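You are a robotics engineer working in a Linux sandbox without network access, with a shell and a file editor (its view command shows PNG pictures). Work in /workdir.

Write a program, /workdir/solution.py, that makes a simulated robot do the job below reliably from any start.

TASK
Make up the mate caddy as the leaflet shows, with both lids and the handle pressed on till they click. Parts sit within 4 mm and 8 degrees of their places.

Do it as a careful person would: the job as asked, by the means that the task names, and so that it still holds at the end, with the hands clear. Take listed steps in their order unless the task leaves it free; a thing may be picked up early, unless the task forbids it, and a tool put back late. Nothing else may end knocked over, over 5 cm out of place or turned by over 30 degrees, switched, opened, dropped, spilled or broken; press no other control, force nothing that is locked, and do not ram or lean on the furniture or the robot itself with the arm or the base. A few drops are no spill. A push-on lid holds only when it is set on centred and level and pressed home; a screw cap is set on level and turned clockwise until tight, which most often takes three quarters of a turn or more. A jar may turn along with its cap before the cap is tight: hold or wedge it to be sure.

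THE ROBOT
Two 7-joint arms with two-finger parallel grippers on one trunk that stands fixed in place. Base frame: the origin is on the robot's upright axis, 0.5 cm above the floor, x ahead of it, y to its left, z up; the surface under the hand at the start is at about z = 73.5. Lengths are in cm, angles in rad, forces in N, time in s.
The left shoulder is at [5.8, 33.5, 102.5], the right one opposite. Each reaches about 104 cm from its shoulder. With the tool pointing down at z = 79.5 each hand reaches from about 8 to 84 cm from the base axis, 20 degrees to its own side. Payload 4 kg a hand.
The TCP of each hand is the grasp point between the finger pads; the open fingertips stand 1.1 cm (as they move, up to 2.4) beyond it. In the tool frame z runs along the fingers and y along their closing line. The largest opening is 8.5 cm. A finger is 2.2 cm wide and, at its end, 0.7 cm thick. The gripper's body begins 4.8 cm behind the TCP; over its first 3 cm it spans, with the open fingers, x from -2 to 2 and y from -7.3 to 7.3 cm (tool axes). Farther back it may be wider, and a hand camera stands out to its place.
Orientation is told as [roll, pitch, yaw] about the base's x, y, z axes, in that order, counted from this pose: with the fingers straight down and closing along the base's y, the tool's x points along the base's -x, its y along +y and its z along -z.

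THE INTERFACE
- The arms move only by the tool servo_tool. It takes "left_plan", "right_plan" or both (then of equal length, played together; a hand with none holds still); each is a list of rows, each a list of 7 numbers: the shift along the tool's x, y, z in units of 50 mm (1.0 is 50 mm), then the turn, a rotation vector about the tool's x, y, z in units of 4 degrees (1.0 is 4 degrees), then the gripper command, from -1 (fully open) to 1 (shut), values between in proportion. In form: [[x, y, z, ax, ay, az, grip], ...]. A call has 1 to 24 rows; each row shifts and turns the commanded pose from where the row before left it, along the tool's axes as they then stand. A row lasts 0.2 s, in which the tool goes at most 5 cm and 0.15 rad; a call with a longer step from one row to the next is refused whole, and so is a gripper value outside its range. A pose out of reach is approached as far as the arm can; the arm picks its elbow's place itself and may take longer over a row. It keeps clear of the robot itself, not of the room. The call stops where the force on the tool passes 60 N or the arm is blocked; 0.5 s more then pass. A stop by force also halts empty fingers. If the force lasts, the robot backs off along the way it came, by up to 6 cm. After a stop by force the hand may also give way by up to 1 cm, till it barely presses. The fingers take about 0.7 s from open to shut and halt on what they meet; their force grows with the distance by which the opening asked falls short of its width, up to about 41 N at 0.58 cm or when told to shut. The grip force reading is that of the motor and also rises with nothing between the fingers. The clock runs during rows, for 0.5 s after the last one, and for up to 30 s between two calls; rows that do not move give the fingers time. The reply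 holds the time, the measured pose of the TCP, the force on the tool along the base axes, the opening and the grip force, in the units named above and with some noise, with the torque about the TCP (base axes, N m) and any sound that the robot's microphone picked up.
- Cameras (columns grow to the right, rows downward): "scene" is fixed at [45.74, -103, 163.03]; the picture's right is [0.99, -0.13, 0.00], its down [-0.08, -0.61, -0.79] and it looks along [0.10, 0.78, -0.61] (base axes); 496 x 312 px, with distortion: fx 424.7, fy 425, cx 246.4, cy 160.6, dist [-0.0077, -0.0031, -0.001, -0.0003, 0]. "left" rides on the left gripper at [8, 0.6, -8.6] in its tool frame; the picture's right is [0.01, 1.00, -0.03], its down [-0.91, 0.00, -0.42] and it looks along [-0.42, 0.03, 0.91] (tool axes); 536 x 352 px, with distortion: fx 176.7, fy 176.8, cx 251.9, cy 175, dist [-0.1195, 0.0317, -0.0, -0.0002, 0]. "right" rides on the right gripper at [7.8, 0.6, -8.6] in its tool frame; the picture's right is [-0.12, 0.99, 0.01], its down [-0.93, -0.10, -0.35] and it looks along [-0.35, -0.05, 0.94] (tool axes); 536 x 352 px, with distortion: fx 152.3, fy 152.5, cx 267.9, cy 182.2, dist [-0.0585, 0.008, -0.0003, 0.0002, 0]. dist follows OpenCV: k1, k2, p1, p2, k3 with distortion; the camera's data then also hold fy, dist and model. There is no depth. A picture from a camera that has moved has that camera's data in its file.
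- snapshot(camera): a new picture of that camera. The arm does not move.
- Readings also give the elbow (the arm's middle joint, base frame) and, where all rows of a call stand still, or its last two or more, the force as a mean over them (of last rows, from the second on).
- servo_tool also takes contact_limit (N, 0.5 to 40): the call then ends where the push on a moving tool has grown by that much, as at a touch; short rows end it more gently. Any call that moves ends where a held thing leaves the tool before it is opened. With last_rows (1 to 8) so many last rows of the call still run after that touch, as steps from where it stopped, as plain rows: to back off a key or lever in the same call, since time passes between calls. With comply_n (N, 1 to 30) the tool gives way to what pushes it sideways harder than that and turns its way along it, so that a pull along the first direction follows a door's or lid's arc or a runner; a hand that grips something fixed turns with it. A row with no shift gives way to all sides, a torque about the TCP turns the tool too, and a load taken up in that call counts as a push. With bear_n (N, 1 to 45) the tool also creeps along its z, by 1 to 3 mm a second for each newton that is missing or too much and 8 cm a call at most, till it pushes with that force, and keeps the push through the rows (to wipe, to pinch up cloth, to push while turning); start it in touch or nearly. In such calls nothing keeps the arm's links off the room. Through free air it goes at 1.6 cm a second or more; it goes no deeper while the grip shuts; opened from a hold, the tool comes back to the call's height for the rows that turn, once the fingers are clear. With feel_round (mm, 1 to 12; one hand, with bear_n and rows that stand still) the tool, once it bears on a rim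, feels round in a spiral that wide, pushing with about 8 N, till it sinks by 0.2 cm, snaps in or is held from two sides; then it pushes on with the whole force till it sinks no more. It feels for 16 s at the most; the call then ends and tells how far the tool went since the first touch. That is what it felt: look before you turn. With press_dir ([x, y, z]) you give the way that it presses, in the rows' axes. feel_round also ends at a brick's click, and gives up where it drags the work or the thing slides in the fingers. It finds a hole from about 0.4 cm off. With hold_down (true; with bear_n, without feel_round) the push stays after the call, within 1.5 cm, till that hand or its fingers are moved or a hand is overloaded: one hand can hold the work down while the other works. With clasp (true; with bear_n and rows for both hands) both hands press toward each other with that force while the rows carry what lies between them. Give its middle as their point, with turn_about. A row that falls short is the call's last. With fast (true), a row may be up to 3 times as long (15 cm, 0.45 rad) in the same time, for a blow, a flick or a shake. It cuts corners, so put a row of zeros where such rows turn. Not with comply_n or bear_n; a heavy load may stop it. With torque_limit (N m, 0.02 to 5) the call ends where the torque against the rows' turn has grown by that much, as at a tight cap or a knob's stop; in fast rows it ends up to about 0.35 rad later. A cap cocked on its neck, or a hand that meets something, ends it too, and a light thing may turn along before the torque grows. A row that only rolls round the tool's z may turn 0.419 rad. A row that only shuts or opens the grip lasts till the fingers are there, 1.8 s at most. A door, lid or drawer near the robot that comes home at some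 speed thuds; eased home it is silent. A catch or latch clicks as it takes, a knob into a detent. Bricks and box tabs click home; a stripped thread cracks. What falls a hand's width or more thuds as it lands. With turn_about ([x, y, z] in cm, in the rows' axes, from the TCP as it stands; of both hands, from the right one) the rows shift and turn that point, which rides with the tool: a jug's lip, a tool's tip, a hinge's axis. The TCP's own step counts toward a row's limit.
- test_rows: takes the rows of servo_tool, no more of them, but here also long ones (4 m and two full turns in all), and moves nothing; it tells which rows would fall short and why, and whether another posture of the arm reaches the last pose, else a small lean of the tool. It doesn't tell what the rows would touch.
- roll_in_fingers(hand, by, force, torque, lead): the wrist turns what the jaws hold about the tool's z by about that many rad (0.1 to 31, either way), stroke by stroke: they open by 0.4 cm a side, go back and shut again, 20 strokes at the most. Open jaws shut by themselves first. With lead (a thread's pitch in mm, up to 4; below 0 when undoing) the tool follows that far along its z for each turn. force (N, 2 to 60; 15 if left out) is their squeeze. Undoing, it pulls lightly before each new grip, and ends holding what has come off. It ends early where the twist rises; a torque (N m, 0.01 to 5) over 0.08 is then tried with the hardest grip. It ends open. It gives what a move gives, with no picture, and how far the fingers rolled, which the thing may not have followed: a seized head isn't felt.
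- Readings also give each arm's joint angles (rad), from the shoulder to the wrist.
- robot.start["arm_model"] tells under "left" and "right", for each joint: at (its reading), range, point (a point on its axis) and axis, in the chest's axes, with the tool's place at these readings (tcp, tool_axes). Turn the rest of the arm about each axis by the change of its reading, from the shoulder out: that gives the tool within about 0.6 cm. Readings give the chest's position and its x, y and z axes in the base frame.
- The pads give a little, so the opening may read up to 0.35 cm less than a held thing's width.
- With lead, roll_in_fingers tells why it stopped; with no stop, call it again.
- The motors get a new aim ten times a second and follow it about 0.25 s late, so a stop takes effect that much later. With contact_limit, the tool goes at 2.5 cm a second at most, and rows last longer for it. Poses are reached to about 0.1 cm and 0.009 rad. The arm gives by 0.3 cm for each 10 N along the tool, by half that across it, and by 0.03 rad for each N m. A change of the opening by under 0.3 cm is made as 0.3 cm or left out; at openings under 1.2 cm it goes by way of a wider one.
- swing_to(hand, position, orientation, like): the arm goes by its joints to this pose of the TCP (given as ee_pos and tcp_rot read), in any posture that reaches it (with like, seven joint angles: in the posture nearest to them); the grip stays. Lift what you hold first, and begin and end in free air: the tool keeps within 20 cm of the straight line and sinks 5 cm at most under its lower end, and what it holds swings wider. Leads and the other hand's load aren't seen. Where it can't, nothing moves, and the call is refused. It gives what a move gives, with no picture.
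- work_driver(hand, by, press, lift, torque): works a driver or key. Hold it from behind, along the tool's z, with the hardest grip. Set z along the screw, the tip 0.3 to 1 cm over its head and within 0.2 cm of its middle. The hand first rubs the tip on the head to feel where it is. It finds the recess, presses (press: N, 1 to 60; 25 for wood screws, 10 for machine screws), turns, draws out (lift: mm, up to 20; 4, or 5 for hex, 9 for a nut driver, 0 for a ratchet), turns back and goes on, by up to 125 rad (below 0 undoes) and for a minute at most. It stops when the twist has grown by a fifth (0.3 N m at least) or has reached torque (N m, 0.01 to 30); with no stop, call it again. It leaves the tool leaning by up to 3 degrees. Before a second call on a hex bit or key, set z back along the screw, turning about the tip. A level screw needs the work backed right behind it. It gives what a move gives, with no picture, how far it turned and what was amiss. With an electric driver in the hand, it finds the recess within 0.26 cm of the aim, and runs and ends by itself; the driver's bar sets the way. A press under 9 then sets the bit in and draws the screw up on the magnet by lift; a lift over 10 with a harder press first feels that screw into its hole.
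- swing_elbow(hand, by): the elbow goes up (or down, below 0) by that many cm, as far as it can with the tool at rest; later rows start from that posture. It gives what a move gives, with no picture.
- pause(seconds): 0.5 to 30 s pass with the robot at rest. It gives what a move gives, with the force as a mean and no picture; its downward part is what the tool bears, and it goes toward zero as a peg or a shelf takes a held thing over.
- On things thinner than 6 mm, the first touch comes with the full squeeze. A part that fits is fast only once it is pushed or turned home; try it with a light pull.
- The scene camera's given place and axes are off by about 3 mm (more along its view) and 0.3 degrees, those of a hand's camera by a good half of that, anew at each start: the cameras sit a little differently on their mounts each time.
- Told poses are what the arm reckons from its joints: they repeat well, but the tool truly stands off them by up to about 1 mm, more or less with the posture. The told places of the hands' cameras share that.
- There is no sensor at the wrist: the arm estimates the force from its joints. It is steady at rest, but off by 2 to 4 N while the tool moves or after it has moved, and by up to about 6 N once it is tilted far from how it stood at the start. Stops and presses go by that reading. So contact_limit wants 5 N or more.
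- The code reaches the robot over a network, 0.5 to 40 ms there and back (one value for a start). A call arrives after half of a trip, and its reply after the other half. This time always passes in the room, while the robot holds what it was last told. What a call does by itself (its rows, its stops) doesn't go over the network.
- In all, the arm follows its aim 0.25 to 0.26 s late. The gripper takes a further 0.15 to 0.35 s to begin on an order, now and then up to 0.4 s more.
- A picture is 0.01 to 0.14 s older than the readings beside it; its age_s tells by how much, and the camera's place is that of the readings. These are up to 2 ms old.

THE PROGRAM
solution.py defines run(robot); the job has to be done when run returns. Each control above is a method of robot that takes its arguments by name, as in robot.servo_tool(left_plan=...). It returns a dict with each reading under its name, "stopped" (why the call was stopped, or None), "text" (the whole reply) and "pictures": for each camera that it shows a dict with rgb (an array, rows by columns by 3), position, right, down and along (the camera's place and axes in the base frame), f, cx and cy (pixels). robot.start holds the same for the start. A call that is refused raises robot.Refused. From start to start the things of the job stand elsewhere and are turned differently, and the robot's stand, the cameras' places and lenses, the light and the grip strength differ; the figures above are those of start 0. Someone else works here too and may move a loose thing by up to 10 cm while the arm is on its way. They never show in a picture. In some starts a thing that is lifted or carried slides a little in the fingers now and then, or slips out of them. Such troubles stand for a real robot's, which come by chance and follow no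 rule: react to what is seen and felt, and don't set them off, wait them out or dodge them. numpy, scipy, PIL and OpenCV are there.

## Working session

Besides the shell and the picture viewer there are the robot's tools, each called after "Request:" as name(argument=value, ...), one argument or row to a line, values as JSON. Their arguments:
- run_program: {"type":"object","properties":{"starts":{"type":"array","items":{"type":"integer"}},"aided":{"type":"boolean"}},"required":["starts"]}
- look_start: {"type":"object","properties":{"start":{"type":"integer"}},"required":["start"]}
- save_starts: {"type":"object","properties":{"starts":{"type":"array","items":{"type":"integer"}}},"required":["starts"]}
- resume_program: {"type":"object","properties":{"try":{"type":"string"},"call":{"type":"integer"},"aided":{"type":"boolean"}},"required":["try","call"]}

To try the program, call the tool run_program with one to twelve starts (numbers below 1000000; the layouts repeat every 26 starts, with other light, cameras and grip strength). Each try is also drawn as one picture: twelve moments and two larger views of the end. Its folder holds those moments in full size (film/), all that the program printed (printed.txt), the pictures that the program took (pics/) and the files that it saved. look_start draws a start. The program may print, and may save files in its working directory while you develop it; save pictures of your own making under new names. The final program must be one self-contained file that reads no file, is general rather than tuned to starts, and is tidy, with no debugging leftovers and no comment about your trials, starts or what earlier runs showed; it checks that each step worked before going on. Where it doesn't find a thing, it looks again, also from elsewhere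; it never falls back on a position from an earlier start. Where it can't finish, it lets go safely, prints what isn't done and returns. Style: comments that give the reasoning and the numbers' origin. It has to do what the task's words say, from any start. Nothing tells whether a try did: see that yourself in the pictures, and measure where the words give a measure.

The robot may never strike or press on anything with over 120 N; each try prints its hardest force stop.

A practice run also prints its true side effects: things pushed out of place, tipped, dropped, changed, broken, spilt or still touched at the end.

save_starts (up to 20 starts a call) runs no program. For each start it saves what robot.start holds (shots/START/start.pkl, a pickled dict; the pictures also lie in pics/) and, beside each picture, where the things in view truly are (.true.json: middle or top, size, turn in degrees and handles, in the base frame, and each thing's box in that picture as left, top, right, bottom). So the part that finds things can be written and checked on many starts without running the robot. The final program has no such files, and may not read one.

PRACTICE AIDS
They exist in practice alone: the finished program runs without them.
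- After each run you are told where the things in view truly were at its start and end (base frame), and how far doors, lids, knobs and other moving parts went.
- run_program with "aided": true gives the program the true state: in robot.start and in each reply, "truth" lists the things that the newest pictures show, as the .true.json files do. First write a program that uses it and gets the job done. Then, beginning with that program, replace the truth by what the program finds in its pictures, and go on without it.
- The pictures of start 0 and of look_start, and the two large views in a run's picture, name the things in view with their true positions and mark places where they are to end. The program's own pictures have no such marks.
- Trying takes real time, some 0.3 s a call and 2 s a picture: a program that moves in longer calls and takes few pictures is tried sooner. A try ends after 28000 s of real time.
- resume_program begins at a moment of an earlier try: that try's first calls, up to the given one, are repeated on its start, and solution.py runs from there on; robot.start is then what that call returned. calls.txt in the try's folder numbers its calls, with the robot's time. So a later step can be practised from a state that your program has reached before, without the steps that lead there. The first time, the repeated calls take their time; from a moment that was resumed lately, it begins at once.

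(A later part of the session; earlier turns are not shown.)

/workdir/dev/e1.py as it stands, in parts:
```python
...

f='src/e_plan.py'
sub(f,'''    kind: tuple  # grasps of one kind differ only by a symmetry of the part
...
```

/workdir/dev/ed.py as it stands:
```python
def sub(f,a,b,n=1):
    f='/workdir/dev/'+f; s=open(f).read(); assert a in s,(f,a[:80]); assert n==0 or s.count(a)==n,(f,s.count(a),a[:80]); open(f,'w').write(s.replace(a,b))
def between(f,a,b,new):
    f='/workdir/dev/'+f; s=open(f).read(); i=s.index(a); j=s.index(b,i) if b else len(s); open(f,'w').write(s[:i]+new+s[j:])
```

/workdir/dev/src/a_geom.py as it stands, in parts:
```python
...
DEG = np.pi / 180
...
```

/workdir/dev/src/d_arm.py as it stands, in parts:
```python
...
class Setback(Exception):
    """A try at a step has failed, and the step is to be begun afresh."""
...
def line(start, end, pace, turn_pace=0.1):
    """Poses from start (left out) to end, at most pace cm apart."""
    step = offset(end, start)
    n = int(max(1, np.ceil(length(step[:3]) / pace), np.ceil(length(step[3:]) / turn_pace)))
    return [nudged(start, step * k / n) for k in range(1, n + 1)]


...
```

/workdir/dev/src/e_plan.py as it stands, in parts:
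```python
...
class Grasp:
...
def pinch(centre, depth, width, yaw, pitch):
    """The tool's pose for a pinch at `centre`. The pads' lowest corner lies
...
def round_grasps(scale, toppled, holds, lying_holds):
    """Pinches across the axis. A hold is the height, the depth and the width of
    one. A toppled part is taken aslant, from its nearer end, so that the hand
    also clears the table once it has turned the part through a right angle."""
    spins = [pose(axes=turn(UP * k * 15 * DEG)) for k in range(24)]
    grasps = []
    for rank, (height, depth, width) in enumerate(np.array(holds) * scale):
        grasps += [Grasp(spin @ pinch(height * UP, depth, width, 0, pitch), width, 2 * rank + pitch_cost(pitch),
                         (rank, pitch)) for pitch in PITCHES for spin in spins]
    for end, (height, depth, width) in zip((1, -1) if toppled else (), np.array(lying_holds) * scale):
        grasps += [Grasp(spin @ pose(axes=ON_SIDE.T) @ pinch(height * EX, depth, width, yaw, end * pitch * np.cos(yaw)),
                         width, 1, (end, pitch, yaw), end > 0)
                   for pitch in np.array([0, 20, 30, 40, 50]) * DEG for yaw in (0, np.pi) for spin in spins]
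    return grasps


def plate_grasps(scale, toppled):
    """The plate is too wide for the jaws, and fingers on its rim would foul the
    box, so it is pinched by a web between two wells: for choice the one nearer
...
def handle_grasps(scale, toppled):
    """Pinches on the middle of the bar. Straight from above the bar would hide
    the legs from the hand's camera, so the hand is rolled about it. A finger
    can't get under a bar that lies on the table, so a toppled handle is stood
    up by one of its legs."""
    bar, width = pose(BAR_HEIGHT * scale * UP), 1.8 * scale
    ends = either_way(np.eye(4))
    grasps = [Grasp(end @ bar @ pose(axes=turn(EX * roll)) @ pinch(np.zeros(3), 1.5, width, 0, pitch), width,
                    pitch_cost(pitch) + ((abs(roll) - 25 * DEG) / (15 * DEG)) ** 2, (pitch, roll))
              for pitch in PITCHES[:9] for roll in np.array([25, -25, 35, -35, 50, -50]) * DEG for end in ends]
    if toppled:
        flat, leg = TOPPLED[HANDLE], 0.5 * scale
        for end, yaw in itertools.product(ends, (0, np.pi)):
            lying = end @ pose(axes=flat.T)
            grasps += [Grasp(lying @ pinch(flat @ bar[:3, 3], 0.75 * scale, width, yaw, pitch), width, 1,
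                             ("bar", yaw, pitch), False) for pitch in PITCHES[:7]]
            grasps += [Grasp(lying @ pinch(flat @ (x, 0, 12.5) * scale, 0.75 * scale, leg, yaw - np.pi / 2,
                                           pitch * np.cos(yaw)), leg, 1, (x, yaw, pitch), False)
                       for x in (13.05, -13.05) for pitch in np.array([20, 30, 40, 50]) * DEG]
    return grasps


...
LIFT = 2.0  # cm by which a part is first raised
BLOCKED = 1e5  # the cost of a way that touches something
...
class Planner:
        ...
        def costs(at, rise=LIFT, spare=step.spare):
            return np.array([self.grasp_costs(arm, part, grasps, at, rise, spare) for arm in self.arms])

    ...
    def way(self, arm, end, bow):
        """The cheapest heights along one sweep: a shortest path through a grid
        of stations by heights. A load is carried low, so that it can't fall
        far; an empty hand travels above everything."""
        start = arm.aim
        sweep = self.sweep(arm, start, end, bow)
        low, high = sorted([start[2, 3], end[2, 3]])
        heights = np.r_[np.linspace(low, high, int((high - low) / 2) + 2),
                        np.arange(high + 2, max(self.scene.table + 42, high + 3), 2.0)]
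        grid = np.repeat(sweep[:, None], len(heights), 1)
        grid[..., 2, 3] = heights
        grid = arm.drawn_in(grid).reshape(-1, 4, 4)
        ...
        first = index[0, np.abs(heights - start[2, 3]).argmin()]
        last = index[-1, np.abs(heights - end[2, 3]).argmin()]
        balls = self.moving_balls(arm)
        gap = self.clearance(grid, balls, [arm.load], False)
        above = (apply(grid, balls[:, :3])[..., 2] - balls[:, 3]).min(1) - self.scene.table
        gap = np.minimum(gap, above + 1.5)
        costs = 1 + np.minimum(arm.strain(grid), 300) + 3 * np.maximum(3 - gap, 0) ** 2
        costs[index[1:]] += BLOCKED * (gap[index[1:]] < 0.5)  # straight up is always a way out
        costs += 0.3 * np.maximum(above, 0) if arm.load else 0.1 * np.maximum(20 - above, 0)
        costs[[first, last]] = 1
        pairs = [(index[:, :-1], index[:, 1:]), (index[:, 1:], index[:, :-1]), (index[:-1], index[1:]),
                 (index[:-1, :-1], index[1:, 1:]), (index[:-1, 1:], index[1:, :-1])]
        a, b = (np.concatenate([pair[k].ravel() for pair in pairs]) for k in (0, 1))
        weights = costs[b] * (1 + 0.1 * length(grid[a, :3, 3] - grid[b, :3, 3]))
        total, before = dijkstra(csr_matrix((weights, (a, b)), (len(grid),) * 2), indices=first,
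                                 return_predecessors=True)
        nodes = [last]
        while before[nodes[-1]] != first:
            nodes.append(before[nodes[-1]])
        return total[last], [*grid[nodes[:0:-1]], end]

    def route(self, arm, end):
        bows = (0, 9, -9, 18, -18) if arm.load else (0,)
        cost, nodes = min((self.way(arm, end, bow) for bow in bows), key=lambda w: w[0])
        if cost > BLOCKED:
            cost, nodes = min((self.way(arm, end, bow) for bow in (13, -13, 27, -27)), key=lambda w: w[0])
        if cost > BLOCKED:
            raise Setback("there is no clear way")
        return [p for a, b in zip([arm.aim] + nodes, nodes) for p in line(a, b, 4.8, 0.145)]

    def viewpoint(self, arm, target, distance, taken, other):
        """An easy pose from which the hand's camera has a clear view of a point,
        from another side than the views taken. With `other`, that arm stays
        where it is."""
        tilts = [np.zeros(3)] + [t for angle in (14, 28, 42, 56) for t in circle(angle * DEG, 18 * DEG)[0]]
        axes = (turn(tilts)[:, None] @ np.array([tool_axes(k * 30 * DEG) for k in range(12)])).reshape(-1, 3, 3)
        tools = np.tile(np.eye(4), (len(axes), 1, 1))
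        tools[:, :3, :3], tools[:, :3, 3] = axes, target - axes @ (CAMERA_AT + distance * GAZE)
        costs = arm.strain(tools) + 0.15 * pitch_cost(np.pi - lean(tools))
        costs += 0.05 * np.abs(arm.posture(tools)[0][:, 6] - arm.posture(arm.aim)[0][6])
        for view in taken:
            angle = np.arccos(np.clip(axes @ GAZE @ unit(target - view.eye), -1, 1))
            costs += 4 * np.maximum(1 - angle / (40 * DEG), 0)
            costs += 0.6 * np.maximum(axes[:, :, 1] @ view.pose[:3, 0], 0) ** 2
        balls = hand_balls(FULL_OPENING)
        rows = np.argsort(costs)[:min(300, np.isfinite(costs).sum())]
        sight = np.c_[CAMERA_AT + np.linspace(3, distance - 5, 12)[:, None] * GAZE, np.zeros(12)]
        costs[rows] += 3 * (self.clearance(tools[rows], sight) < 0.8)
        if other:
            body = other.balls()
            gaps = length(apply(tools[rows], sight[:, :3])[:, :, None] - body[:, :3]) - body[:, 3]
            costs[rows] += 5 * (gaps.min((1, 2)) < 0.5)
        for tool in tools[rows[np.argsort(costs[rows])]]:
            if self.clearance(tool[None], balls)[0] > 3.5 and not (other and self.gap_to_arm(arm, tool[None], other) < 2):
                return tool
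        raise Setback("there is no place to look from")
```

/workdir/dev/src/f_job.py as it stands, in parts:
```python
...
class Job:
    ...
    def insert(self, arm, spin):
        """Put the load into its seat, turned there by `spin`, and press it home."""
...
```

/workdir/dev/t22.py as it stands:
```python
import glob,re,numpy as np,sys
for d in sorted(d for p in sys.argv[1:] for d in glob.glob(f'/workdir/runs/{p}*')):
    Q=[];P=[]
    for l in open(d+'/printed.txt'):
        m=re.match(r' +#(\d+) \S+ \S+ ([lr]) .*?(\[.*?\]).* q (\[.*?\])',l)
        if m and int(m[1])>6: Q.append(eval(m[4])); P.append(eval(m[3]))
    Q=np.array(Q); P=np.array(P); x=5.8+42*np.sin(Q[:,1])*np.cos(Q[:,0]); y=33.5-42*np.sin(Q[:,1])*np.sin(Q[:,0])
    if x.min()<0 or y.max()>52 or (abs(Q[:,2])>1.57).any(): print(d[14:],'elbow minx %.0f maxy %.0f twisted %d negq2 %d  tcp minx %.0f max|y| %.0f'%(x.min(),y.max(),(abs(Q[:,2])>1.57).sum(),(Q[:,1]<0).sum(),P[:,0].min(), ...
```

```bash
cd /workdir/dev; python sum.py 025 16; python t22.py 025
```

```text
### 025_start23 ['The caddy is made up.', 'END real 1160 cpu 151'] {} {}
    MOVED yerba tin [74.5, 16.3, 78.0] 105.0 0 -> [72.5, 10.8, 78.0] 103.0 0
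   yerba tin: it has been moved
### 025_start34 ['The caddy is made up.', 'END real 1406 cpu 181'] {'yerba tin': 3, 'bombilla': 2} {}
    MOVED sugar tin [58.9, 40.5, 78.7] 109.0 0 -> [64.6, 41.4, 78.7] 111.0 0
   sugar tin: it has been moved
   RESULT bombilla False seen [ 0.07 -0.45 0.05] 2.6 true [-0.06 -0.39 0.05] 3
### 025_start50 ['The caddy is made up.', 'END real 1505 cpu 220'] {'bombilla': 3} {}
    MOVED mate gourd [64.8, -14.3, 76.7] 104.0 0 -> [66.4, -16.8, 76.7] 104.0 0
    MOVED mate gourd [66.4, -16.8, 76.7] 104.0 0 -> [69.0, -20.7, 76.7] 104.0 0
   mate gourd: it has been moved
    #326 507.3 servo_t r n=8 … stopped in row 6 (right hand): the held thing left the tool; the commanded pose is now the measured one
   mate gourd: it slipped out of the fingers
    RECOVER [105] mate gourd: 0.00(615)/0.56 d 21.25 err [-0.04 -0.05 -0.12] lean 84.0/83 cpu 11.2
    RECOVER [109] mate gourd: 0.55(954)/0.55 d 0.05 err [-0.03 -0.05 -0.13] lean 83.5/83 cpu 12.6
   == set_down mate gourd
   bombilla: it leans in its tube
   bombilla: it leans in its tube
    track [199] mate caddy box: 0.26(917)/0.31 d 0.69 err [ 0.02 -0.19 -0.63] lean 0.0/0 dyaw 0.2 BIGERR cpu 1.7
    track [201] mate caddy box: 0.29(765)/0.29 d 0.09 err [ 0.07 -0.17 -0.56] lean 0.0/0 dyaw 0.2 BIGERR cpu 2.3
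    track [203] mate caddy box: 0.24(760)/0.28 d 0.21 err [ 0.06 0.04 -0.46] lean 0.0/0 dyaw -0.1 BIGERR cpu 2.3
### 025_start51 ['The caddy is made up.', 'END real 1351 cpu 179'] {'caddy handle': 4} {}
    #138 275.9 servo_t r n=9 … stopped in row 9 (right hand): the held thing left the tool; the commanded pose is now the measured one
   yerba tin: it slipped out of the fingers
    RECOVER [45] yerba tin: 0.00(581)/0.53 d 23.66 err [ 0.07 0.06 -0.01] lean 90.0/90 cpu 6.3
    RECOVER [49] yerba tin: 0.52(991)/0.54 d 0.07 err [ 0.07 0.01 -0.03] lean 90.5/90 cpu 5.4
### 025_start52 ['The caddy is made up.', 'END real 1325 cpu 187'] {} {}
### 025_start53 ['The caddy is made up.', 'END real 1144 cpu 160'] {} {}
    MOVED sugar tin [56.0, 20.2, 78.5] -33.0 0 -> [52.8, 16.1, 78.5] -32.0 0
   sugar tin: it has been moved
### 025_start55 ['The caddy is made up.', 'END real 1147 cpu 153'] {} {}
### 025_start56 ['The caddy is made up.', 'END real 1222 cpu 168'] {} {}
### 025_start57 ['END real 1714 cpu 417'] {} {}
    #381 560.8 servo_t r n=21 … stopped in row 9 (right hand): the held thing left the tool; the commanded pose is now the measured one
   caddy handle: it slipped out of the fingers
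    RECOVER [131] caddy handle: 0.01(1072)/0.38 d 34.38 err [-0. -0.1 -0.07] lean 90.3/90 dyaw 0.1 cpu 23.2
    RECOVER [135] caddy handle: 0.39(2114)/0.39 d 0.09 err [ 0.01 -0.11 -0.03] lean 90.2/90 dyaw 0.2 cpu 40.3
   caddy handle: no hand can get at it
    RECOVER [139] caddy handle: 0.39(947)/0.39 d 0.10 err [ 0.02 -0.08 0.01] lean 90.1/90 dyaw 0.1 cpu 21.1
   caddy handle: no hand can get at it
    RECOVER [143] caddy handle: 0.40(1114)/0.41 d 0.04 err [-0.01 -0.09 0.02] lean 90.1/90 dyaw 0.1 cpu 21.4
   caddy handle: no hand can get at it
    RECOVER [147] caddy handle: 0.40(1114)/0.40 d 0.07 err [ 0.02 -0.09 -0.01] lean 90.2/90 dyaw 0.1 cpu 21.6
   caddy handle: no hand can get at it
    RECOVER [151] caddy handle: 0.39(1118)/0.39 d 0.04 err [ 0.02 -0.12 -0.03] lean 90.3/90 dyaw 0.1 cpu 21.6
   caddy handle: no hand can get at it
    RECOVER [155] caddy handle: 0.39(1125)/0.39 d 0.06 err [ 0.04 -0.09 -0.01] lean 90.4/90 dyaw 0.1 cpu 22.5
   caddy handle: no hand can get at it
    RECOVER [159] caddy handle: 0.39(1126)/0.39 d 0.02 err [ 0.04 -0.09 -0.02] lean 90.5/90 dyaw 0.1 cpu 21.4
   ... 24
### 025_start58 ['The caddy is made up.', 'END real 1462 cpu 193'] {} {'yerba tin lid': 0.28}
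    #139 282.7 servo_t r n=8 … stopped in row 7 (right hand): the held thing left the tool; the commanded pose is now the measured one
    MOVED ribbed rest [74.9, 8.0, 75.3] -99.0 0 -> [75.3, 8.9, 75.3] -100.0 0
   yerba tin: it slipped out of the fingers
    RECOVER [43] yerba tin: 0.00(569)/0.48 d 23.08 err [ 0.14 -0.05 0.01] lean 88.4/90 cpu 7.3
    RECOVER [47] yerba tin: 0.47(977)/0.48 d 0.12 err [ 0.04 -0.07 0.02] lean 88.9/90 cpu 3.0
    MOVED yerba tin [71.4, -1.1, 76.8] 80.0 90 -> [71.2, -2.0, 76.8] 80.0 90
    MOVED yerba tin [71.3, -1.9, 76.8] 80.0 90 -> [71.1, -2.8, 76.8] 80.0 90
    MOVED ribbed rest [75.3, 8.4, 75.3] -100.0 0 -> [75.1, 7.6, 75.3] -98.0 0
   yerba tin: the fingers didn't get it
    RECOVER [59] yerba tin: 0.45(486)/0.46 d 0.92 err [ 0.01 -0.08 -0.01] lean 91.0/90 cpu 5.0
    RECOVER [63] yerba tin: 0.47(1002)/0.48 d 0.05 err [ 0.01 -0.05 -0.01] lean 90.4/90 cpu 10.4
   == set_down yerba tin
### 025_start59 ['END real 963 cpu 139'] {} {}
    #140 269.0 servo_t r n=16 … stopped in row 6 (right hand): the held thing left the tool; the commanded pose is now the measured one
    MOVED ribbed rest [77.9, 0.8, 75.3] -107.0 0 -> [76.4, 2.4, 75.3] -120.0 0
   yerba tin: it slipped out of the fingers
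    MOVED yerba tin [101.9, -5.2, 77.2] -3.0 90 -> [116.7, -6.0, 77.1] 175.0 90
    RECOVER [43] yerba tin: UNSEEN 0.00(559)/0.05 d 0.00 err [-41.1 -8.12 6.41] lean 0.2/90 BIGERR cpu 3.3
    RECOVER [52] yerba tin: UNSEEN 0.00(854)/0.07 d 0.00 at [ 75.6 -14.12 83.51] lean 0.2 cpu 7.2
    RECOVER [61] yerba tin: 0.00(1132)/0.38 d 44.33 err [0.11 0.02 0.04] lean 88.3/90 cpu 6.6
    RECOVER [65] yerba tin: 0.43(503)/0.45 d 0.16 err [0. 0.09 0.1 ] lean 88.4/90 cpu 2.0
   yerba tin: no hand can get at it
    RECOVER [69] yerba tin: 0.42(331)/0.43 d 0.11 err [-0.07 0.08 0.18] lean 88.4/90 cpu 2.6
   yerba tin: no hand can get at it
    RECOVER [73] yerba tin: 0.42(330)/0.43 d 0.07 err [-0.1 0.06 0.16] lean 88.7/90 cpu 2.6
   yerba tin: no hand can get at it
    RECOVER [77] yerba tin: 0.41(330)/0.42 d 0.05 err [-0.07 0.05 0.15] lean 89.0/90 cpu 2.9
   yerba tin: no hand can get at it
    RECOVER [81] yerba tin: 0.42(330)/0.42 d 0.04 err [-0.09 0.04 0.13] lean 89.2/90 cpu 2.8
   ... 28
### 025_start60 ['The caddy is made up.', 'END real 1158 cpu 158'] {} {}
025_start57 elbow minx 2 maxy 57 twisted 0 negq2 2  tcp minx 23 max|y| 65
```

```bash
cd /workdir/runs; for s in 50 51 57 58 59; do echo "--- $s"; grep -B7 -A4 "left the tool" 025_start$s/printed.txt | grep -v "side \[" | cut -c1-190; done
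```

```text
--- 50
      track [99] mate gourd: 0.50(223)/0.50 d 0.05 err [ 0.03 -0.02 -0.05] lean 0.0/0 cpu 0.3
   #320 501.6 servo_t r n=1 [69.02, -20.67, 80.44] F [2.0, -3.5, 1.5] w 4.92 q [-0.0, 1.1, -0.6, 1.0, 0.5, 1.2, 1.6] 
   #321 503.3 servo_t r n=1 [69.01, -20.65, 80.43] F [1.8, -4.0, 1.8] w 4.56 q [-0.0, 1.1, -0.6, 1.0, 0.5, 1.2, 1.6] 
   #322 504.4 servo_t r n=3 [69.0, -20.74, 82.5] F [0.9, -2.6, 0.3] w 4.56 q [-0.0, 1.1, -0.6, 1.0, 0.5, 1.2, 1.7] 
   #323 505.2 servo_t r n=1 [68.99, -20.73, 82.46] F [0.8, -2.4, -0.2] w 4.56 q [-0.0, 1.1, -0.6, 1.0, 0.5, 1.2, 1.7] 
      load [101] mate gourd: 0.62(168)/0.63 d 0.12 err [0.02 0.01 0.01] lean 0.5/0 cpu 0.3
== insert mate gourd
   #326 507.3 servo_t r n=8 [57.13, -18.13, 88.43] F [1.8, -0.9, -0.7] w 0.0 q [-0.1, 0.8, -0.6, 1.4, 0.5, 1.1, 1.5] stopped in row 6 (right hand): the held thing left the tool; the commande
   #327 508.5 servo_t r n=3 [57.14, -18.13, 88.44] F [0.9, -1.1, -0.7] w 0.0 q [-0.1, 0.8, -0.6, 1.4, 0.5, 1.1, 1.5] 
mate gourd: it slipped out of the fingers
== find mate gourd
   #328 511.0 servo_t r n=10 [59.04, -9.28, 95.59] F [1.6, 0.4, 0.9] w 8.52 q [0.5, 1.0, -0.5, 0.7, 0.8, 1.8, 1.8] 
--- 51
      track [39] yerba tin: 0.41(225)/0.42 d 0.03 err [ 0.04  0.   -0.06] lean 0.0/0 cpu 0.4
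   #132 269.2 servo_t r n=1 [60.19, 3.39, 80.49] F [2.9, -1.9, -1.6] w 5.25 q [0.4, 1.1, -0.3, 0.9, 0.1, 1.2, 1.6] 
   #133 270.9 servo_t r n=1 [60.2, 3.39, 80.5] F [2.8, -2.0, -1.8] w 4.99 q [0.4, 1.1, -0.3, 0.9, 0.1, 1.2, 1.6] 
   #134 272.1 servo_t r n=3 [60.23, 3.33, 82.54] F [3.2, -1.5, -4.0] w 4.99 q [0.4, 1.1, -0.3, 0.9, 0.1, 1.2, 1.6] 
   #135 272.8 servo_t r n=1 [60.22, 3.33, 82.51] F [3.3, -1.3, -4.1] w 4.99 q [0.4, 1.1, -0.3, 0.9, 0.1, 1.2, 1.6] 
      load [41] yerba tin: 0.38(190)/0.40 d 0.10 err [ 0.09 -0.01 -0.06] lean 0.6/0 cpu 0.4
== insert yerba tin
   #138 275.9 servo_t r n=9 [67.85, -15.43, 89.01] F [2.7, 0.3, -0.9] w 0.0 q [0.1, 1.0, -0.2, 0.8, 0.0, 1.4, 1.6] stopped in row 9 (right hand): the held thing left the tool; the commanded 
   #139 277.1 servo_t r n=3 [67.84, -15.41, 88.98] F [2.3, -0.2, -0.9] w 0.0 q [0.1, 1.0, -0.2, 0.8, 0.0, 1.4, 1.6] 
yerba tin: it slipped out of the fingers
== find yerba tin
   #140 280.6 servo_t r n=14 [60.1, -13.2, 96.86] F [-0.5, -1.5, -0.9] w 8.48 q [0.4, 0.5, -0.2, 1.6, 0.6, 0.8, 1.7] 
--- 57
      track [125] caddy handle: 0.44(264)/0.44 d 0.04 err [ 0.01 -0.06 -0.14] lean 0.0/0 dyaw 0.2 cpu 0.5
   #375 554.4 servo_t r n=1 [72.0, -48.64, 89.73] F [0.0, 1.1, 1.7] w 2.01 q [-0.3, 0.7, -0.0, 1.4, -0.1, 0.6, 1.7] 
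   #376 555.5 servo_t r n=1 [72.0, -48.64, 89.74] F [0.6, 1.4, 1.2] w 1.63 q [-0.3, 0.7, -0.0, 1.4, -0.1, 0.6, 1.7] 
   #377 557.1 servo_t r n=5 [72.03, -48.67, 92.73] F [0.8, 0.6, -0.9] w 1.63 q [-0.3, 0.7, -0.0, 1.4, -0.1, 0.7, 1.7] 
   #378 557.9 servo_t r n=1 [72.01, -48.65, 92.67] F [0.6, 0.7, -1.2] w 1.63 q [-0.3, 0.7, -0.0, 1.4, -0.1, 0.7, 1.7] 
      load [127] caddy handle: 0.44(263)/0.44 d 0.10 err [-0.02 -0.09 -0.07] lean 0.3/0 dyaw 0.3 cpu 0.4
== insert caddy handle
   #381 560.8 servo_t r n=21 [77.1, -34.57, 92.67] F [1.5, 0.6, 1.7] w 0.0 q [0.1, 0.8, 0.1, 1.2, -0.0, 0.8, 1.4] stopped in row 9 (right hand): the held thing left the tool; the commanded p
      MOVED leaflet [99.6, -13.1, 86.9] -89.0 0 -> [100.1, -12.9, 86.9] -87.0 0
   #382 562.0 servo_t r n=3 [77.08, -34.53, 92.68] F [1.6, 0.2, 2.0] w 0.0 q [0.1, 0.8, 0.1, 1.2, -0.0, 0.8, 1.4] 
caddy handle: it slipped out of the fingers
== find caddy handle
--- 58
      track [37] yerba tin: 0.50(144)/0.50 d 0.02 err [ 0.   -0.06 -0.05] lean 0.0/0 cpu 0.3
   #133 276.7 servo_t r n=1 [56.09, -5.34, 81.05] F [0.3, -0.1, 0.3] w 5.12 q [0.6, 1.0, 0.0, 1.1, 0.1, 1.2, 0.5] 
   #134 278.3 servo_t r n=1 [56.09, -5.33, 81.06] F [0.4, -0.1, 0.3] w 4.84 q [0.6, 1.0, 0.0, 1.1, 0.1, 1.2, 0.5] 
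   #135 279.4 servo_t r n=3 [56.09, -5.34, 83.07] F [0.3, 0.2, -0.4] w 4.84 q [0.6, 0.9, 0.0, 1.1, 0.1, 1.3, 0.5] 
   #136 280.1 servo_t r n=1 [56.1, -5.34, 83.07] F [0.6, 0.1, -1.1] w 4.84 q [0.6, 0.9, 0.0, 1.1, 0.1, 1.3, 0.5] 
      load [39] yerba tin: 0.51(114)/0.51 d 0.07 err [-0.03 -0.12 -0.02] lean 0.2/0 cpu 0.3
== insert yerba tin
   #139 282.7 servo_t r n=8 [64.48, -17.45, 89.23] F [-0.2, -0.2, -0.1] w 0.64 q [0.3, 1.0, 0.1, 0.8, 0.1, 1.5, 0.6] stopped in row 7 (right hand): the held thing left the tool; the commande
      MOVED ribbed rest [74.9, 8.0, 75.3] -99.0 0 -> [75.3, 8.9, 75.3] -100.0 0
   #140 283.8 servo_t r n=3 [64.48, -17.45, 89.24] F [-0.2, -0.1, 0.0] w 0.0 q [0.3, 1.0, 0.1, 0.8, 0.1, 1.5, 0.6] 
yerba tin: it slipped out of the fingers
== find yerba tin
--- 59
      track [37] yerba tin: 0.48(170)/0.48 d 0.05 err [-0.1  -0.06 -0.05] lean 0.0/0 cpu 0.3
   #134 262.6 servo_t r n=1 [86.73, -6.3, 81.65] F [0.0, -1.0, 0.1] w 5.83 q [0.3, 1.2, 0.0, 0.7, -0.0, 0.8, 0.0] 
   #135 264.4 servo_t r n=1 [86.72, -6.27, 81.69] F [0.0, -0.7, 0.3] w 5.47 q [0.3, 1.2, 0.0, 0.7, -0.0, 0.8, 0.0] 
   #136 265.9 servo_t r n=5 [86.75, -6.34, 84.66] F [0.2, -1.5, -1.3] w 5.47 q [0.3, 1.2, 0.0, 0.6, -0.0, 0.8, 0.0] 
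   #137 266.6 servo_t r n=1 [86.76, -6.34, 84.65] F [0.3, -1.6, -1.1] w 5.47 q [0.3, 1.2, 0.0, 0.6, -0.0, 0.8, 0.0] 
      load [39] yerba tin: 0.42(162)/0.44 d 0.06 err [-0.04 -0.05 -0.1 ] lean 0.2/0 cpu 0.3
== insert yerba tin
   #140 269.0 servo_t r n=16 [75.22, -13.99, 86.77] F [1.5, 0.9, 0.8] w 3.76 q [0.6, 0.9, 0.4, 1.3, 0.0, 0.6, -0.6] stopped in row 6 (right hand): the held thing left the tool; the commanded
      MOVED ribbed rest [77.9, 0.8, 75.3] -107.0 0 -> [76.4, 2.4, 75.3] -120.0 0
   #141 270.1 servo_t r n=3 [75.21, -13.98, 86.76] F [0.8, -0.3, -0.1] w 0.0 q [0.6, 0.9, 0.4, 1.3, 0.0, 0.6, -0.6] 
yerba tin: it slipped out of the fingers
== find yerba tin
```

View /workdir/runs/025_start57/film.png

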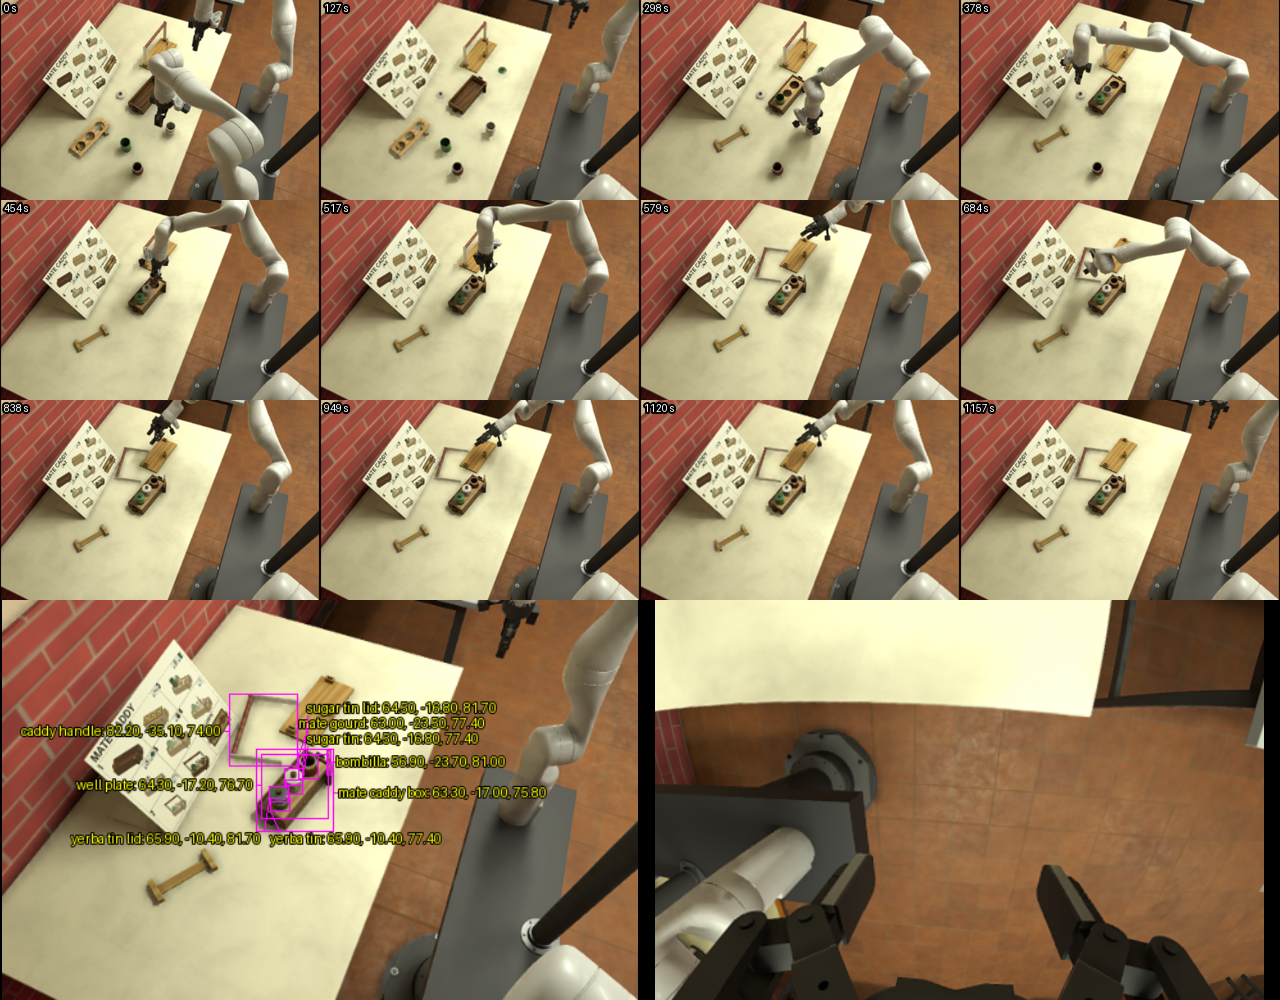

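```bash
cd /workdir/dev; cat > t25.py <<'EOF'
import glob,re,sys
n=0
for d in sorted(glob.glob('/workdir/runs/0*')):
    try: L=open(d+'/printed.txt').read().split('\n')
    except: continue
    if any(l.startswith('MEDDLE') for l in L): continue
    n+=1; cur=''
    for i,l in enumerate(L):
        if l.startswith('== '): cur=l[3:]
        if 'left the tool' in l:
            rec=[x for x in L[i:i+120] if 'RECOVER' in x or ('MOVED' in x and cur.split(' ',1)[-1] in x)][:1]
            ok=any(x.startswith('The caddy') for x in L)
            print(d[14:],cur,'OK' if ok else 'FAIL',re.sub(' +',' ',rec[0])[:110] if rec else '')
print(n)
EOF
python t25.py; grep -h "load \[" ../runs/02[035]*/printed.txt | awk '{for(i=1;i<=NF;i++) if($i=="d" && $(i+1)>0.6) print}' | sed -E 's/ +/ /g; s/err.*lean/lean/; s/cpu.*//' | head -50
```

```text
011_start1 take well plate FAIL  MOVED well plate [75.7, 31.3, 76.4] -102.0 11 -> [75.7, 31.3, 76.4] -102.0 0
011_start1 take yerba tin lid FAIL  MOVED yerba tin lid [39.6, -12.7, 75.8] -10.0 0 -> [43.5, -19.2, 75.8] 1.0 0
012_start2 put caddy handle FAIL  MOVED caddy handle [77.2, -26.2, 76.3] 162.0 96 -> [77.2, -26.3, 76.1] 162.0 93
013_start10 put well plate FAIL 
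015_start8 take yerba tin lid FAIL 
019_start8 insert well plate OK  RECOVER [29] well plate: 0.02(1273)/0.37 d 8.73 err [-0.12 -0.04 -0.02] lean 0.1/0 dyaw 0.3 cpu 1.2
020_start12 insert yerba tin FAIL  RECOVER [43] yerba tin: 0.05(493)/0.47 d 25.82 err [ 0.26 -0.04 -0.09] lean 93.1/90 cpu 1.0
020_start12 insert yerba tin lid FAIL  RECOVER [141] yerba tin lid: 0.12(672)/0.41 d 8.33 err [ 0. -0.08 -0.06] lean 1.5/0 cpu 1.0
022_start18 insert bombilla FAIL  RECOVER [265] bombilla: 0.00(439)/0.29 d 5.17 err [ 0.04 -0.04 -0. ] lean 4.8/4 cpu 4.0
022_start22 take bombilla FAIL  RECOVER [165] bombilla: 0.00(603)/0.25 d 6.47 err [-0. 0.07 -0.09] lean 0.9/0 cpu 3.5
023_start23 take well plate FAIL  RECOVER [27] well plate: 0.10(1283)/0.55 d 2.62 err [ 0.1 -0.02 0.08] lean 6.2/6 dyaw -0.5 cpu 6.6
023_start23 insert sugar tin FAIL  RECOVER [77] sugar tin: UNSEEN 0.01(528)/0.12 d 0.00 err [ 6.17 -5.17 10.21] lean 0.5/0 BIGERR cpu 5.0
023_start41 take well plate FAIL  RECOVER [36] well plate: 0.03(1535)/0.44 d 2.56 err [-0.11 -0.04 -0. ] lean 6.2/6 dyaw 0.2 cpu 7.4
024_start23 insert sugar tin FAIL  RECOVER [61] sugar tin: 0.00(516)/0.31 d 20.66 err [-0.05 -0.06 -0.05] lean 90.4/90 cpu 3.3
024_start23 set_down yerba tin lid FAIL  RECOVER [218] yerba tin lid: 0.02(645)/0.40 d 4.70 err [ 0.05 -0.04 0.04] lean 1.6/0 cpu 2.3
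024_start23 set_down sugar tin lid FAIL  RECOVER [310] sugar tin lid: 0.00(661)/0.40 d 4.55 err [-0.01 -0.07 0.17] lean 1.5/0 cpu 3.2
024_start41 take well plate OK  RECOVER [27] well plate: 0.03(1511)/0.45 d 2.62 err [-0.08 -0.01 -0.01] lean 6.1/6 dyaw 0.1 cpu 6.9
024_start50 insert caddy handle FAIL  RECOVER [131] caddy handle: 0.01(963)/0.42 d 26.24 err [-0.01 -0.03 -0.05] lean 99.2/99 dyaw 0.2 cpu 7.0
024_start51 take mate gourd OK  RECOVER [97] mate gourd: UNSEEN 0.02(578)/0.15 d 0.00 err [-2.2 -0.11 2.3 ] lean 0.1/0 BIGERR cpu 3.1
024_start53 insert sugar tin lid OK  RECOVER [85] sugar tin lid: 0.00(633)/0.58 d 6.45 err [-0.07 -0.04 0.24] lean 0.3/0 cpu 4.0
024_start55 insert well plate OK  RECOVER [31] well plate: 0.06(1502)/0.55 d 3.34 err [-0.04 0. -0.01] lean 0.1/0 dyaw 0.3 cpu 5.6
024_start55 insert sugar tin lid OK  RECOVER [103] sugar tin lid: 0.01(686)/0.44 d 8.28 err [-0.02 0.03 0.08] lean 0.6/0 cpu 2.4
024_start56 insert sugar tin FAIL  RECOVER [65] sugar tin: 0.02(578)/0.24 d 18.80 err [ 0.01 0.01 -0.14] lean 89.5/90 cpu 3.1
025_start50 insert mate gourd OK  RECOVER [105] mate gourd: 0.00(615)/0.56 d 21.25 err [-0.04 -0.05 -0.12] lean 84.0/83 cpu 11.2
025_start51 insert yerba tin OK  RECOVER [45] yerba tin: 0.00(581)/0.53 d 23.66 err [ 0.07 0.06 -0.01] lean 90.0/90 cpu 6.3
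025_start57 insert caddy handle FAIL  RECOVER [131] caddy handle: 0.01(1072)/0.38 d 34.38 err [-0. -0.1 -0.07] lean 90.3/90 dyaw 0.1 cpu 23.2
025_start58 insert yerba tin OK  RECOVER [43] yerba tin: 0.00(569)/0.48 d 23.08 err [ 0.14 -0.05 0.01] lean 88.4/90 cpu 7.3
025_start59 insert yerba tin FAIL  MOVED yerba tin [101.9, -5.2, 77.2] -3.0 90 -> [116.7, -6.0, 77.1] 175.0 90
110
 load [25] well plate: 0.53(604)/0.54 d 0.61 lean 0.4/0 dyaw -0.1 
 load [27] well plate: 0.48(597)/0.49 d 0.68 lean 1.0/1 dyaw 0.3 
 load [135] caddy handle: 0.33(209)/0.37 d 0.65 lean 1.9/2 dyaw -0.4 
 load [27] well plate: 0.45(484)/0.46 d 0.62 lean 5.6/6 dyaw -0.4 
 load [71] sugar tin: 0.06(192)/0.32 d 2.01 lean 0.7/1 
 load [129] caddy handle: 0.24(320)/0.43 d 1.54 lean 5.7/6 dyaw -0.6 
 load [131] caddy handle: 0.46(297)/0.46 d 0.64 lean 2.3/3 dyaw -0.5 
 load [71] yerba tin: 0.06(189)/0.45 d 2.89 lean 71.2/71 
 load [139] mate gourd: 0.18(122)/0.39 d 1.15 lean 0.7/0 
```

```bash
cd /workdir/dev; cat > /tmp/e2.py <<'EOF'
import sys; sys.path.insert(0,'/workdir/dev')
from ed import *
sub('src/e_plan.py','''        costs += 0.3 * np.maximum(above, 0) if arm.load else 0.1 * np.maximum(20 - above, 0)
        costs[[first, last]] = 1
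        pairs = [(index[:, :-1], index[:, 1:]), (index[:, 1:], index[:, :-1]), (index[:-1], index[1:]),
                 (index[:-1, :-1], index[1:, 1:]), (index[:-1, 1:], index[1:, :-1])]
''','''        costs += 1.5 * np.maximum(above - LIFT, 0) if arm.load else 0.1 * np.maximum(20 - above, 0)
        costs[[first, last]] = 1
        pairs = [(index[:, :-1], index[:, 1:]), (index[:, 1:], index[:, :-1]), (index[:-1], index[1:])]
        if not arm.load:
            pairs += [(index[:-1, :-1], index[1:, 1:]), (index[:-1, 1:], index[1:, :-1])]
''')
sub('src/e_plan.py','''        of stations by heights. A load is carried low, so that it can't fall
        far; an empty hand travels above everything."""''','''        of stations by heights. A load stays low as long as it can, so that it
        would land on its base; an empty hand travels above everything."""''')
between('src/e_plan.py','    def route(self, arm, end):','    def viewpoint','''    def route(self, arm, end):
        """A pose for each row. A load goes round things for choice, and at 6 cm/s."""
        cost, nodes = self.way(arm, end, 0)
        if arm.load or cost > BLOCKED:
            ways = [self.way(arm, end, side * bow) for bow in (5, 10, 16, 25) for side in (1, -1)]
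            cost, nodes = min([(cost, nodes), *ways], key=lambda way: way[0])
        if cost > BLOCKED:
            raise Setback("there is no clear way")
        paces = (1.3, 0.08) if arm.load else (4.8, 0.145)
        return [p for a, b in zip([arm.aim] + nodes, nodes) for p in line(a, b, *paces)]

''')
between('src/e_plan.py','''            grasps += [Grasp(lying @ pinch(flat @ (x, 0, 12.5)''','''    return grasps


@dataclass
class Step''','''            holds = [(12.5, pitch) for pitch in (20, 30, 40, 50)] + list(itertools.product((12.5, 8, 4), (0, -20, -40)))
            grasps += [Grasp(lying @ pinch(flat @ (x, 0, z) * scale, 0.75 * scale, leg, yaw - np.pi / 2,
                                           pitch * DEG * np.cos(yaw)), leg, 12.5 / z, (x, z, yaw, pitch), False)
                       for x in (13.05, -13.05) for z, pitch in holds]
''')
EOF
python /tmp/e2.py; cat lab.py; cat t18.py
```

```text
import sys,pickle,glob,time,types,os
sys.path.insert(0,'/workdir/dev')
from mont import *
for _f in sorted(glob.glob('/workdir/dev/src/*.py')): exec(compile(open(_f).read(),_f,'exec'))
exec(open('/workdir/dev/devtail.py').read().split('class Spy')[0])
np.set_printoptions(precision=2,suppress=True,linewidth=200)
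class Rec:
    def __init__(s,d):
        if isinstance(d,int): d=sorted(glob.glob(f'/workdir/runs/01[2367]_start{d}'))[-1]
        elif not d.startswith('/'): d='/workdir/runs/'+d
        s.L=pickle.load(open(d+'/log.pkl','rb'))
        s.link=Link(types.SimpleNamespace(start=s.L[0]['reply'])); s.arms=[Arm(s.link,'left'),Arm(s.link,'right')]
        s.cams={n:Camera(*((.17,.003) if n!='scene' else (.4,.006))) for n in('left','right','scene')}
        s.T=s.L[9]['T']; s.sc=true_scale(s.T); s.table=s.T['mate caddy box']['foot_top_z'][0]
    def view(s,i):
        e=s.L[i]; s.link.readings=e['readings']
        return View(s.cams[e['name']],e['reply']['pictures'][e['name']],np.vstack([a.balls() for a in s.arms]),e.get('table',73.8))
def base(v,S=2):
    im=gam(cv2.resize(np.clip(v.rgb,0,255).astype(np.uint8)[:,:,::-1],None,fx=S,fy=S,interpolation=cv2.INTER_CUBIC))
    m=cv2.resize(np.isfinite(v.arm_range).astype(np.uint8)*(v.arm_range<1e9),None,fx=2*S,fy=2*S,interpolation=cv2.INTER_NEAREST)
    cv2.drawContours(im,cv2.findContours(m,cv2.RETR_LIST,cv2.CHAIN_APPROX_NONE)[0],-1,(255,0,255),1)
    return im
def base(v,S=2):
    im=gam(cv2.resize(np.clip(v.rgb,0,255).astype(np.uint8)[:,:,::-1],None,fx=S,fy=S,interpolation=cv2.INTER_CUBIC))
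    return im
def draw(v,things,S=2,blockers=None,im=None):
    if im is None: im=base(v,S)
    for t in things:
        for m in match(t,[v],FINE,things if blockers is None else blockers):
            for p,f in zip(v.project(m.points)[0],m.found()):
                cv2.circle(im,tuple((((p+.5)*S-.5)*16).astype(int).tolist()),16 if S>1 else 8,(0,255,0) if f>.25 else (0,0,255),-1,cv2.LINE_AA,4)
    return im
def crop(v,t,im,S,size=420):
    p,ok=v.project(t.skin(t.pose)); p=np.clip(p,0,v.size); lo,hi=p.min(0),p.max(0); c=(lo+hi)/2; h=(hi-lo).max()*.58
    k=size/(2*h*S); M=np.array([[k,0,size/2-k*c[0]*S],[0,k,size/2-k*c[1]*S]]); return cv2.warpAffine(im,M,(size,size),flags=cv2.INTER_AREA)
def zoom(v,t,blockers,size=420,also=()):
    p,ok=v.project(t.skin(t.pose)); p=np.clip(p,0,v.size); lo,hi=p.min(0),p.max(0); c=(lo+hi)/2; k=size/(max((hi-lo).max(),10)*1.2)
    M=np.array([[k,0,size/2-k*c[0]],[0,k,size/2-k*c[1]]]); im=gam(cv2.warpAffine(np.clip(v.rgb,0,255).astype(np.uint8)[:,:,::-1].copy(),M,(size,size),flags=cv2.INTER_CUBIC))
    for u in (t,*also):
      for m in match(u,[v],FINE,blockers):
        for p,f in zip(v.project(m.points)[0],m.found()):
            cv2.circle(im,tuple(((M@np.r_[p,1])*16).astype(int).tolist()),14,(0,255,0) if f>.25 else (0,0,255),-1,cv2.LINE_AA,4)
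    return im
def true_things(r,T):
    out={}
    for n,sh in SH.items():
        if n in T and n!='leaflet':
            t=Thing(n,sh); t.scale=r.sc; t.pose=true_pose(T[n],r.sc); out[n]=t
    return out
def calibrated(st):
    r=Rec(st); TT=true_things(r,r.T); V=[r.view(i) for i in range(1,14)]
    for n,t in TT.items():
        s=fit(t,V,Belief(t.pose,1,(.2,.2,.2) if n=='well plate' else (1e-4,1e-4,.2)),blockers=list(TT.values())); t.pose=s.pose; t.sup=s.support
    calibrate([t for n,t in TT.items() if n!='parts board'],V)
    return r,TT,V

def scene_at(r,i):
    e=r.L[i]; S=Scene(r.link,r.arms); S.cameras=r.cams
    for k,t in e['trims'].items(): r.cams[k].trim=t.copy()
    for n,(p,sc,se) in e['poses'].items(): t=S.things[n]; t.pose,t.scale,t.seated=p,sc,se
    S.table,S.edges,S.rest.pose=e['table'],e['edges'],e['rest']
    for ro,p,sc in e.get('holders',[]): h=Thing('holder',HOLDERS[BOMBILLA if ro else HANDLE]); h.pose,h.scale=p,sc; S.holders.append(h)
    r.link.readings=e['readings']
    for a in r.arms:
        a.aim=a.tool; a.load=None
        if a.side in e['loads']: a.load,a.hold=S.things[e['loads'][a.side][0]],e['loads'][a.side][1]
    return S
from lab import *
import re
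D=sorted([d for p in sys.argv[2:] if p[0]=='0' for d in glob.glob(f'/workdir/runs/{p}*')]); C=[]; only=[p for p in sys.argv[2:] if p[0]!='0']
for d in D:
    P=open(d+'/printed.txt').read()
    C+=[(d,m.group(2),int(m.group(1))) for m in re.finditer(r'slipped out of the fingers.*?RECOVER \[(\d+)\] ([a-z ]+):',P,re.S) if not only or m.group(2) in only]
for d,n,i in C[int(sys.argv[1])::2]:
    r=Rec(d); S=scene_at(r,i); k=i-1
    while r.L[k]['name']!='scene': k-=1
    V=[r.view(j) for j in range(k+1,i+1)]; t=S.things[n]; T=r.L[i]['T'][n]; sup=[]
    f=S.sight
    def g(t,*a): s=f(t,*a); sup.append(s); return s
    S.sight=g; t0=time.time(); ok=S.recover(t,V,t.middle(),30); e=length(t.middle()-T['centre'])
    good=lambda s:length(t.middle(s.pose)-T['centre'])<.45 and abs(lean(s.pose)/DEG-T['tilt'])<6
    m=lambda X:max([s.support for s in X],default=0)
    print(d[14:],i,n,ok,f'true {m(filter(good,sup)):.2f} x{sum(map(good,sup))} near {m(s for s in sup if not good(s) and length(t.middle(s.pose)-T["centre"])<4):.2f} far {m(s for s in sup if length(t.middle(s.pose)-T["centre"])>4):.2f} err {e:.2f} lean {lean(t.pose)/DEG:.0f}/{T["tilt"]} cpu {time.time()-t0:.0f}','' if ok and e<.35 and abs(lean(t.pose)/DEG-T['tilt'])<5 else 'BAD',flush=True)
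```

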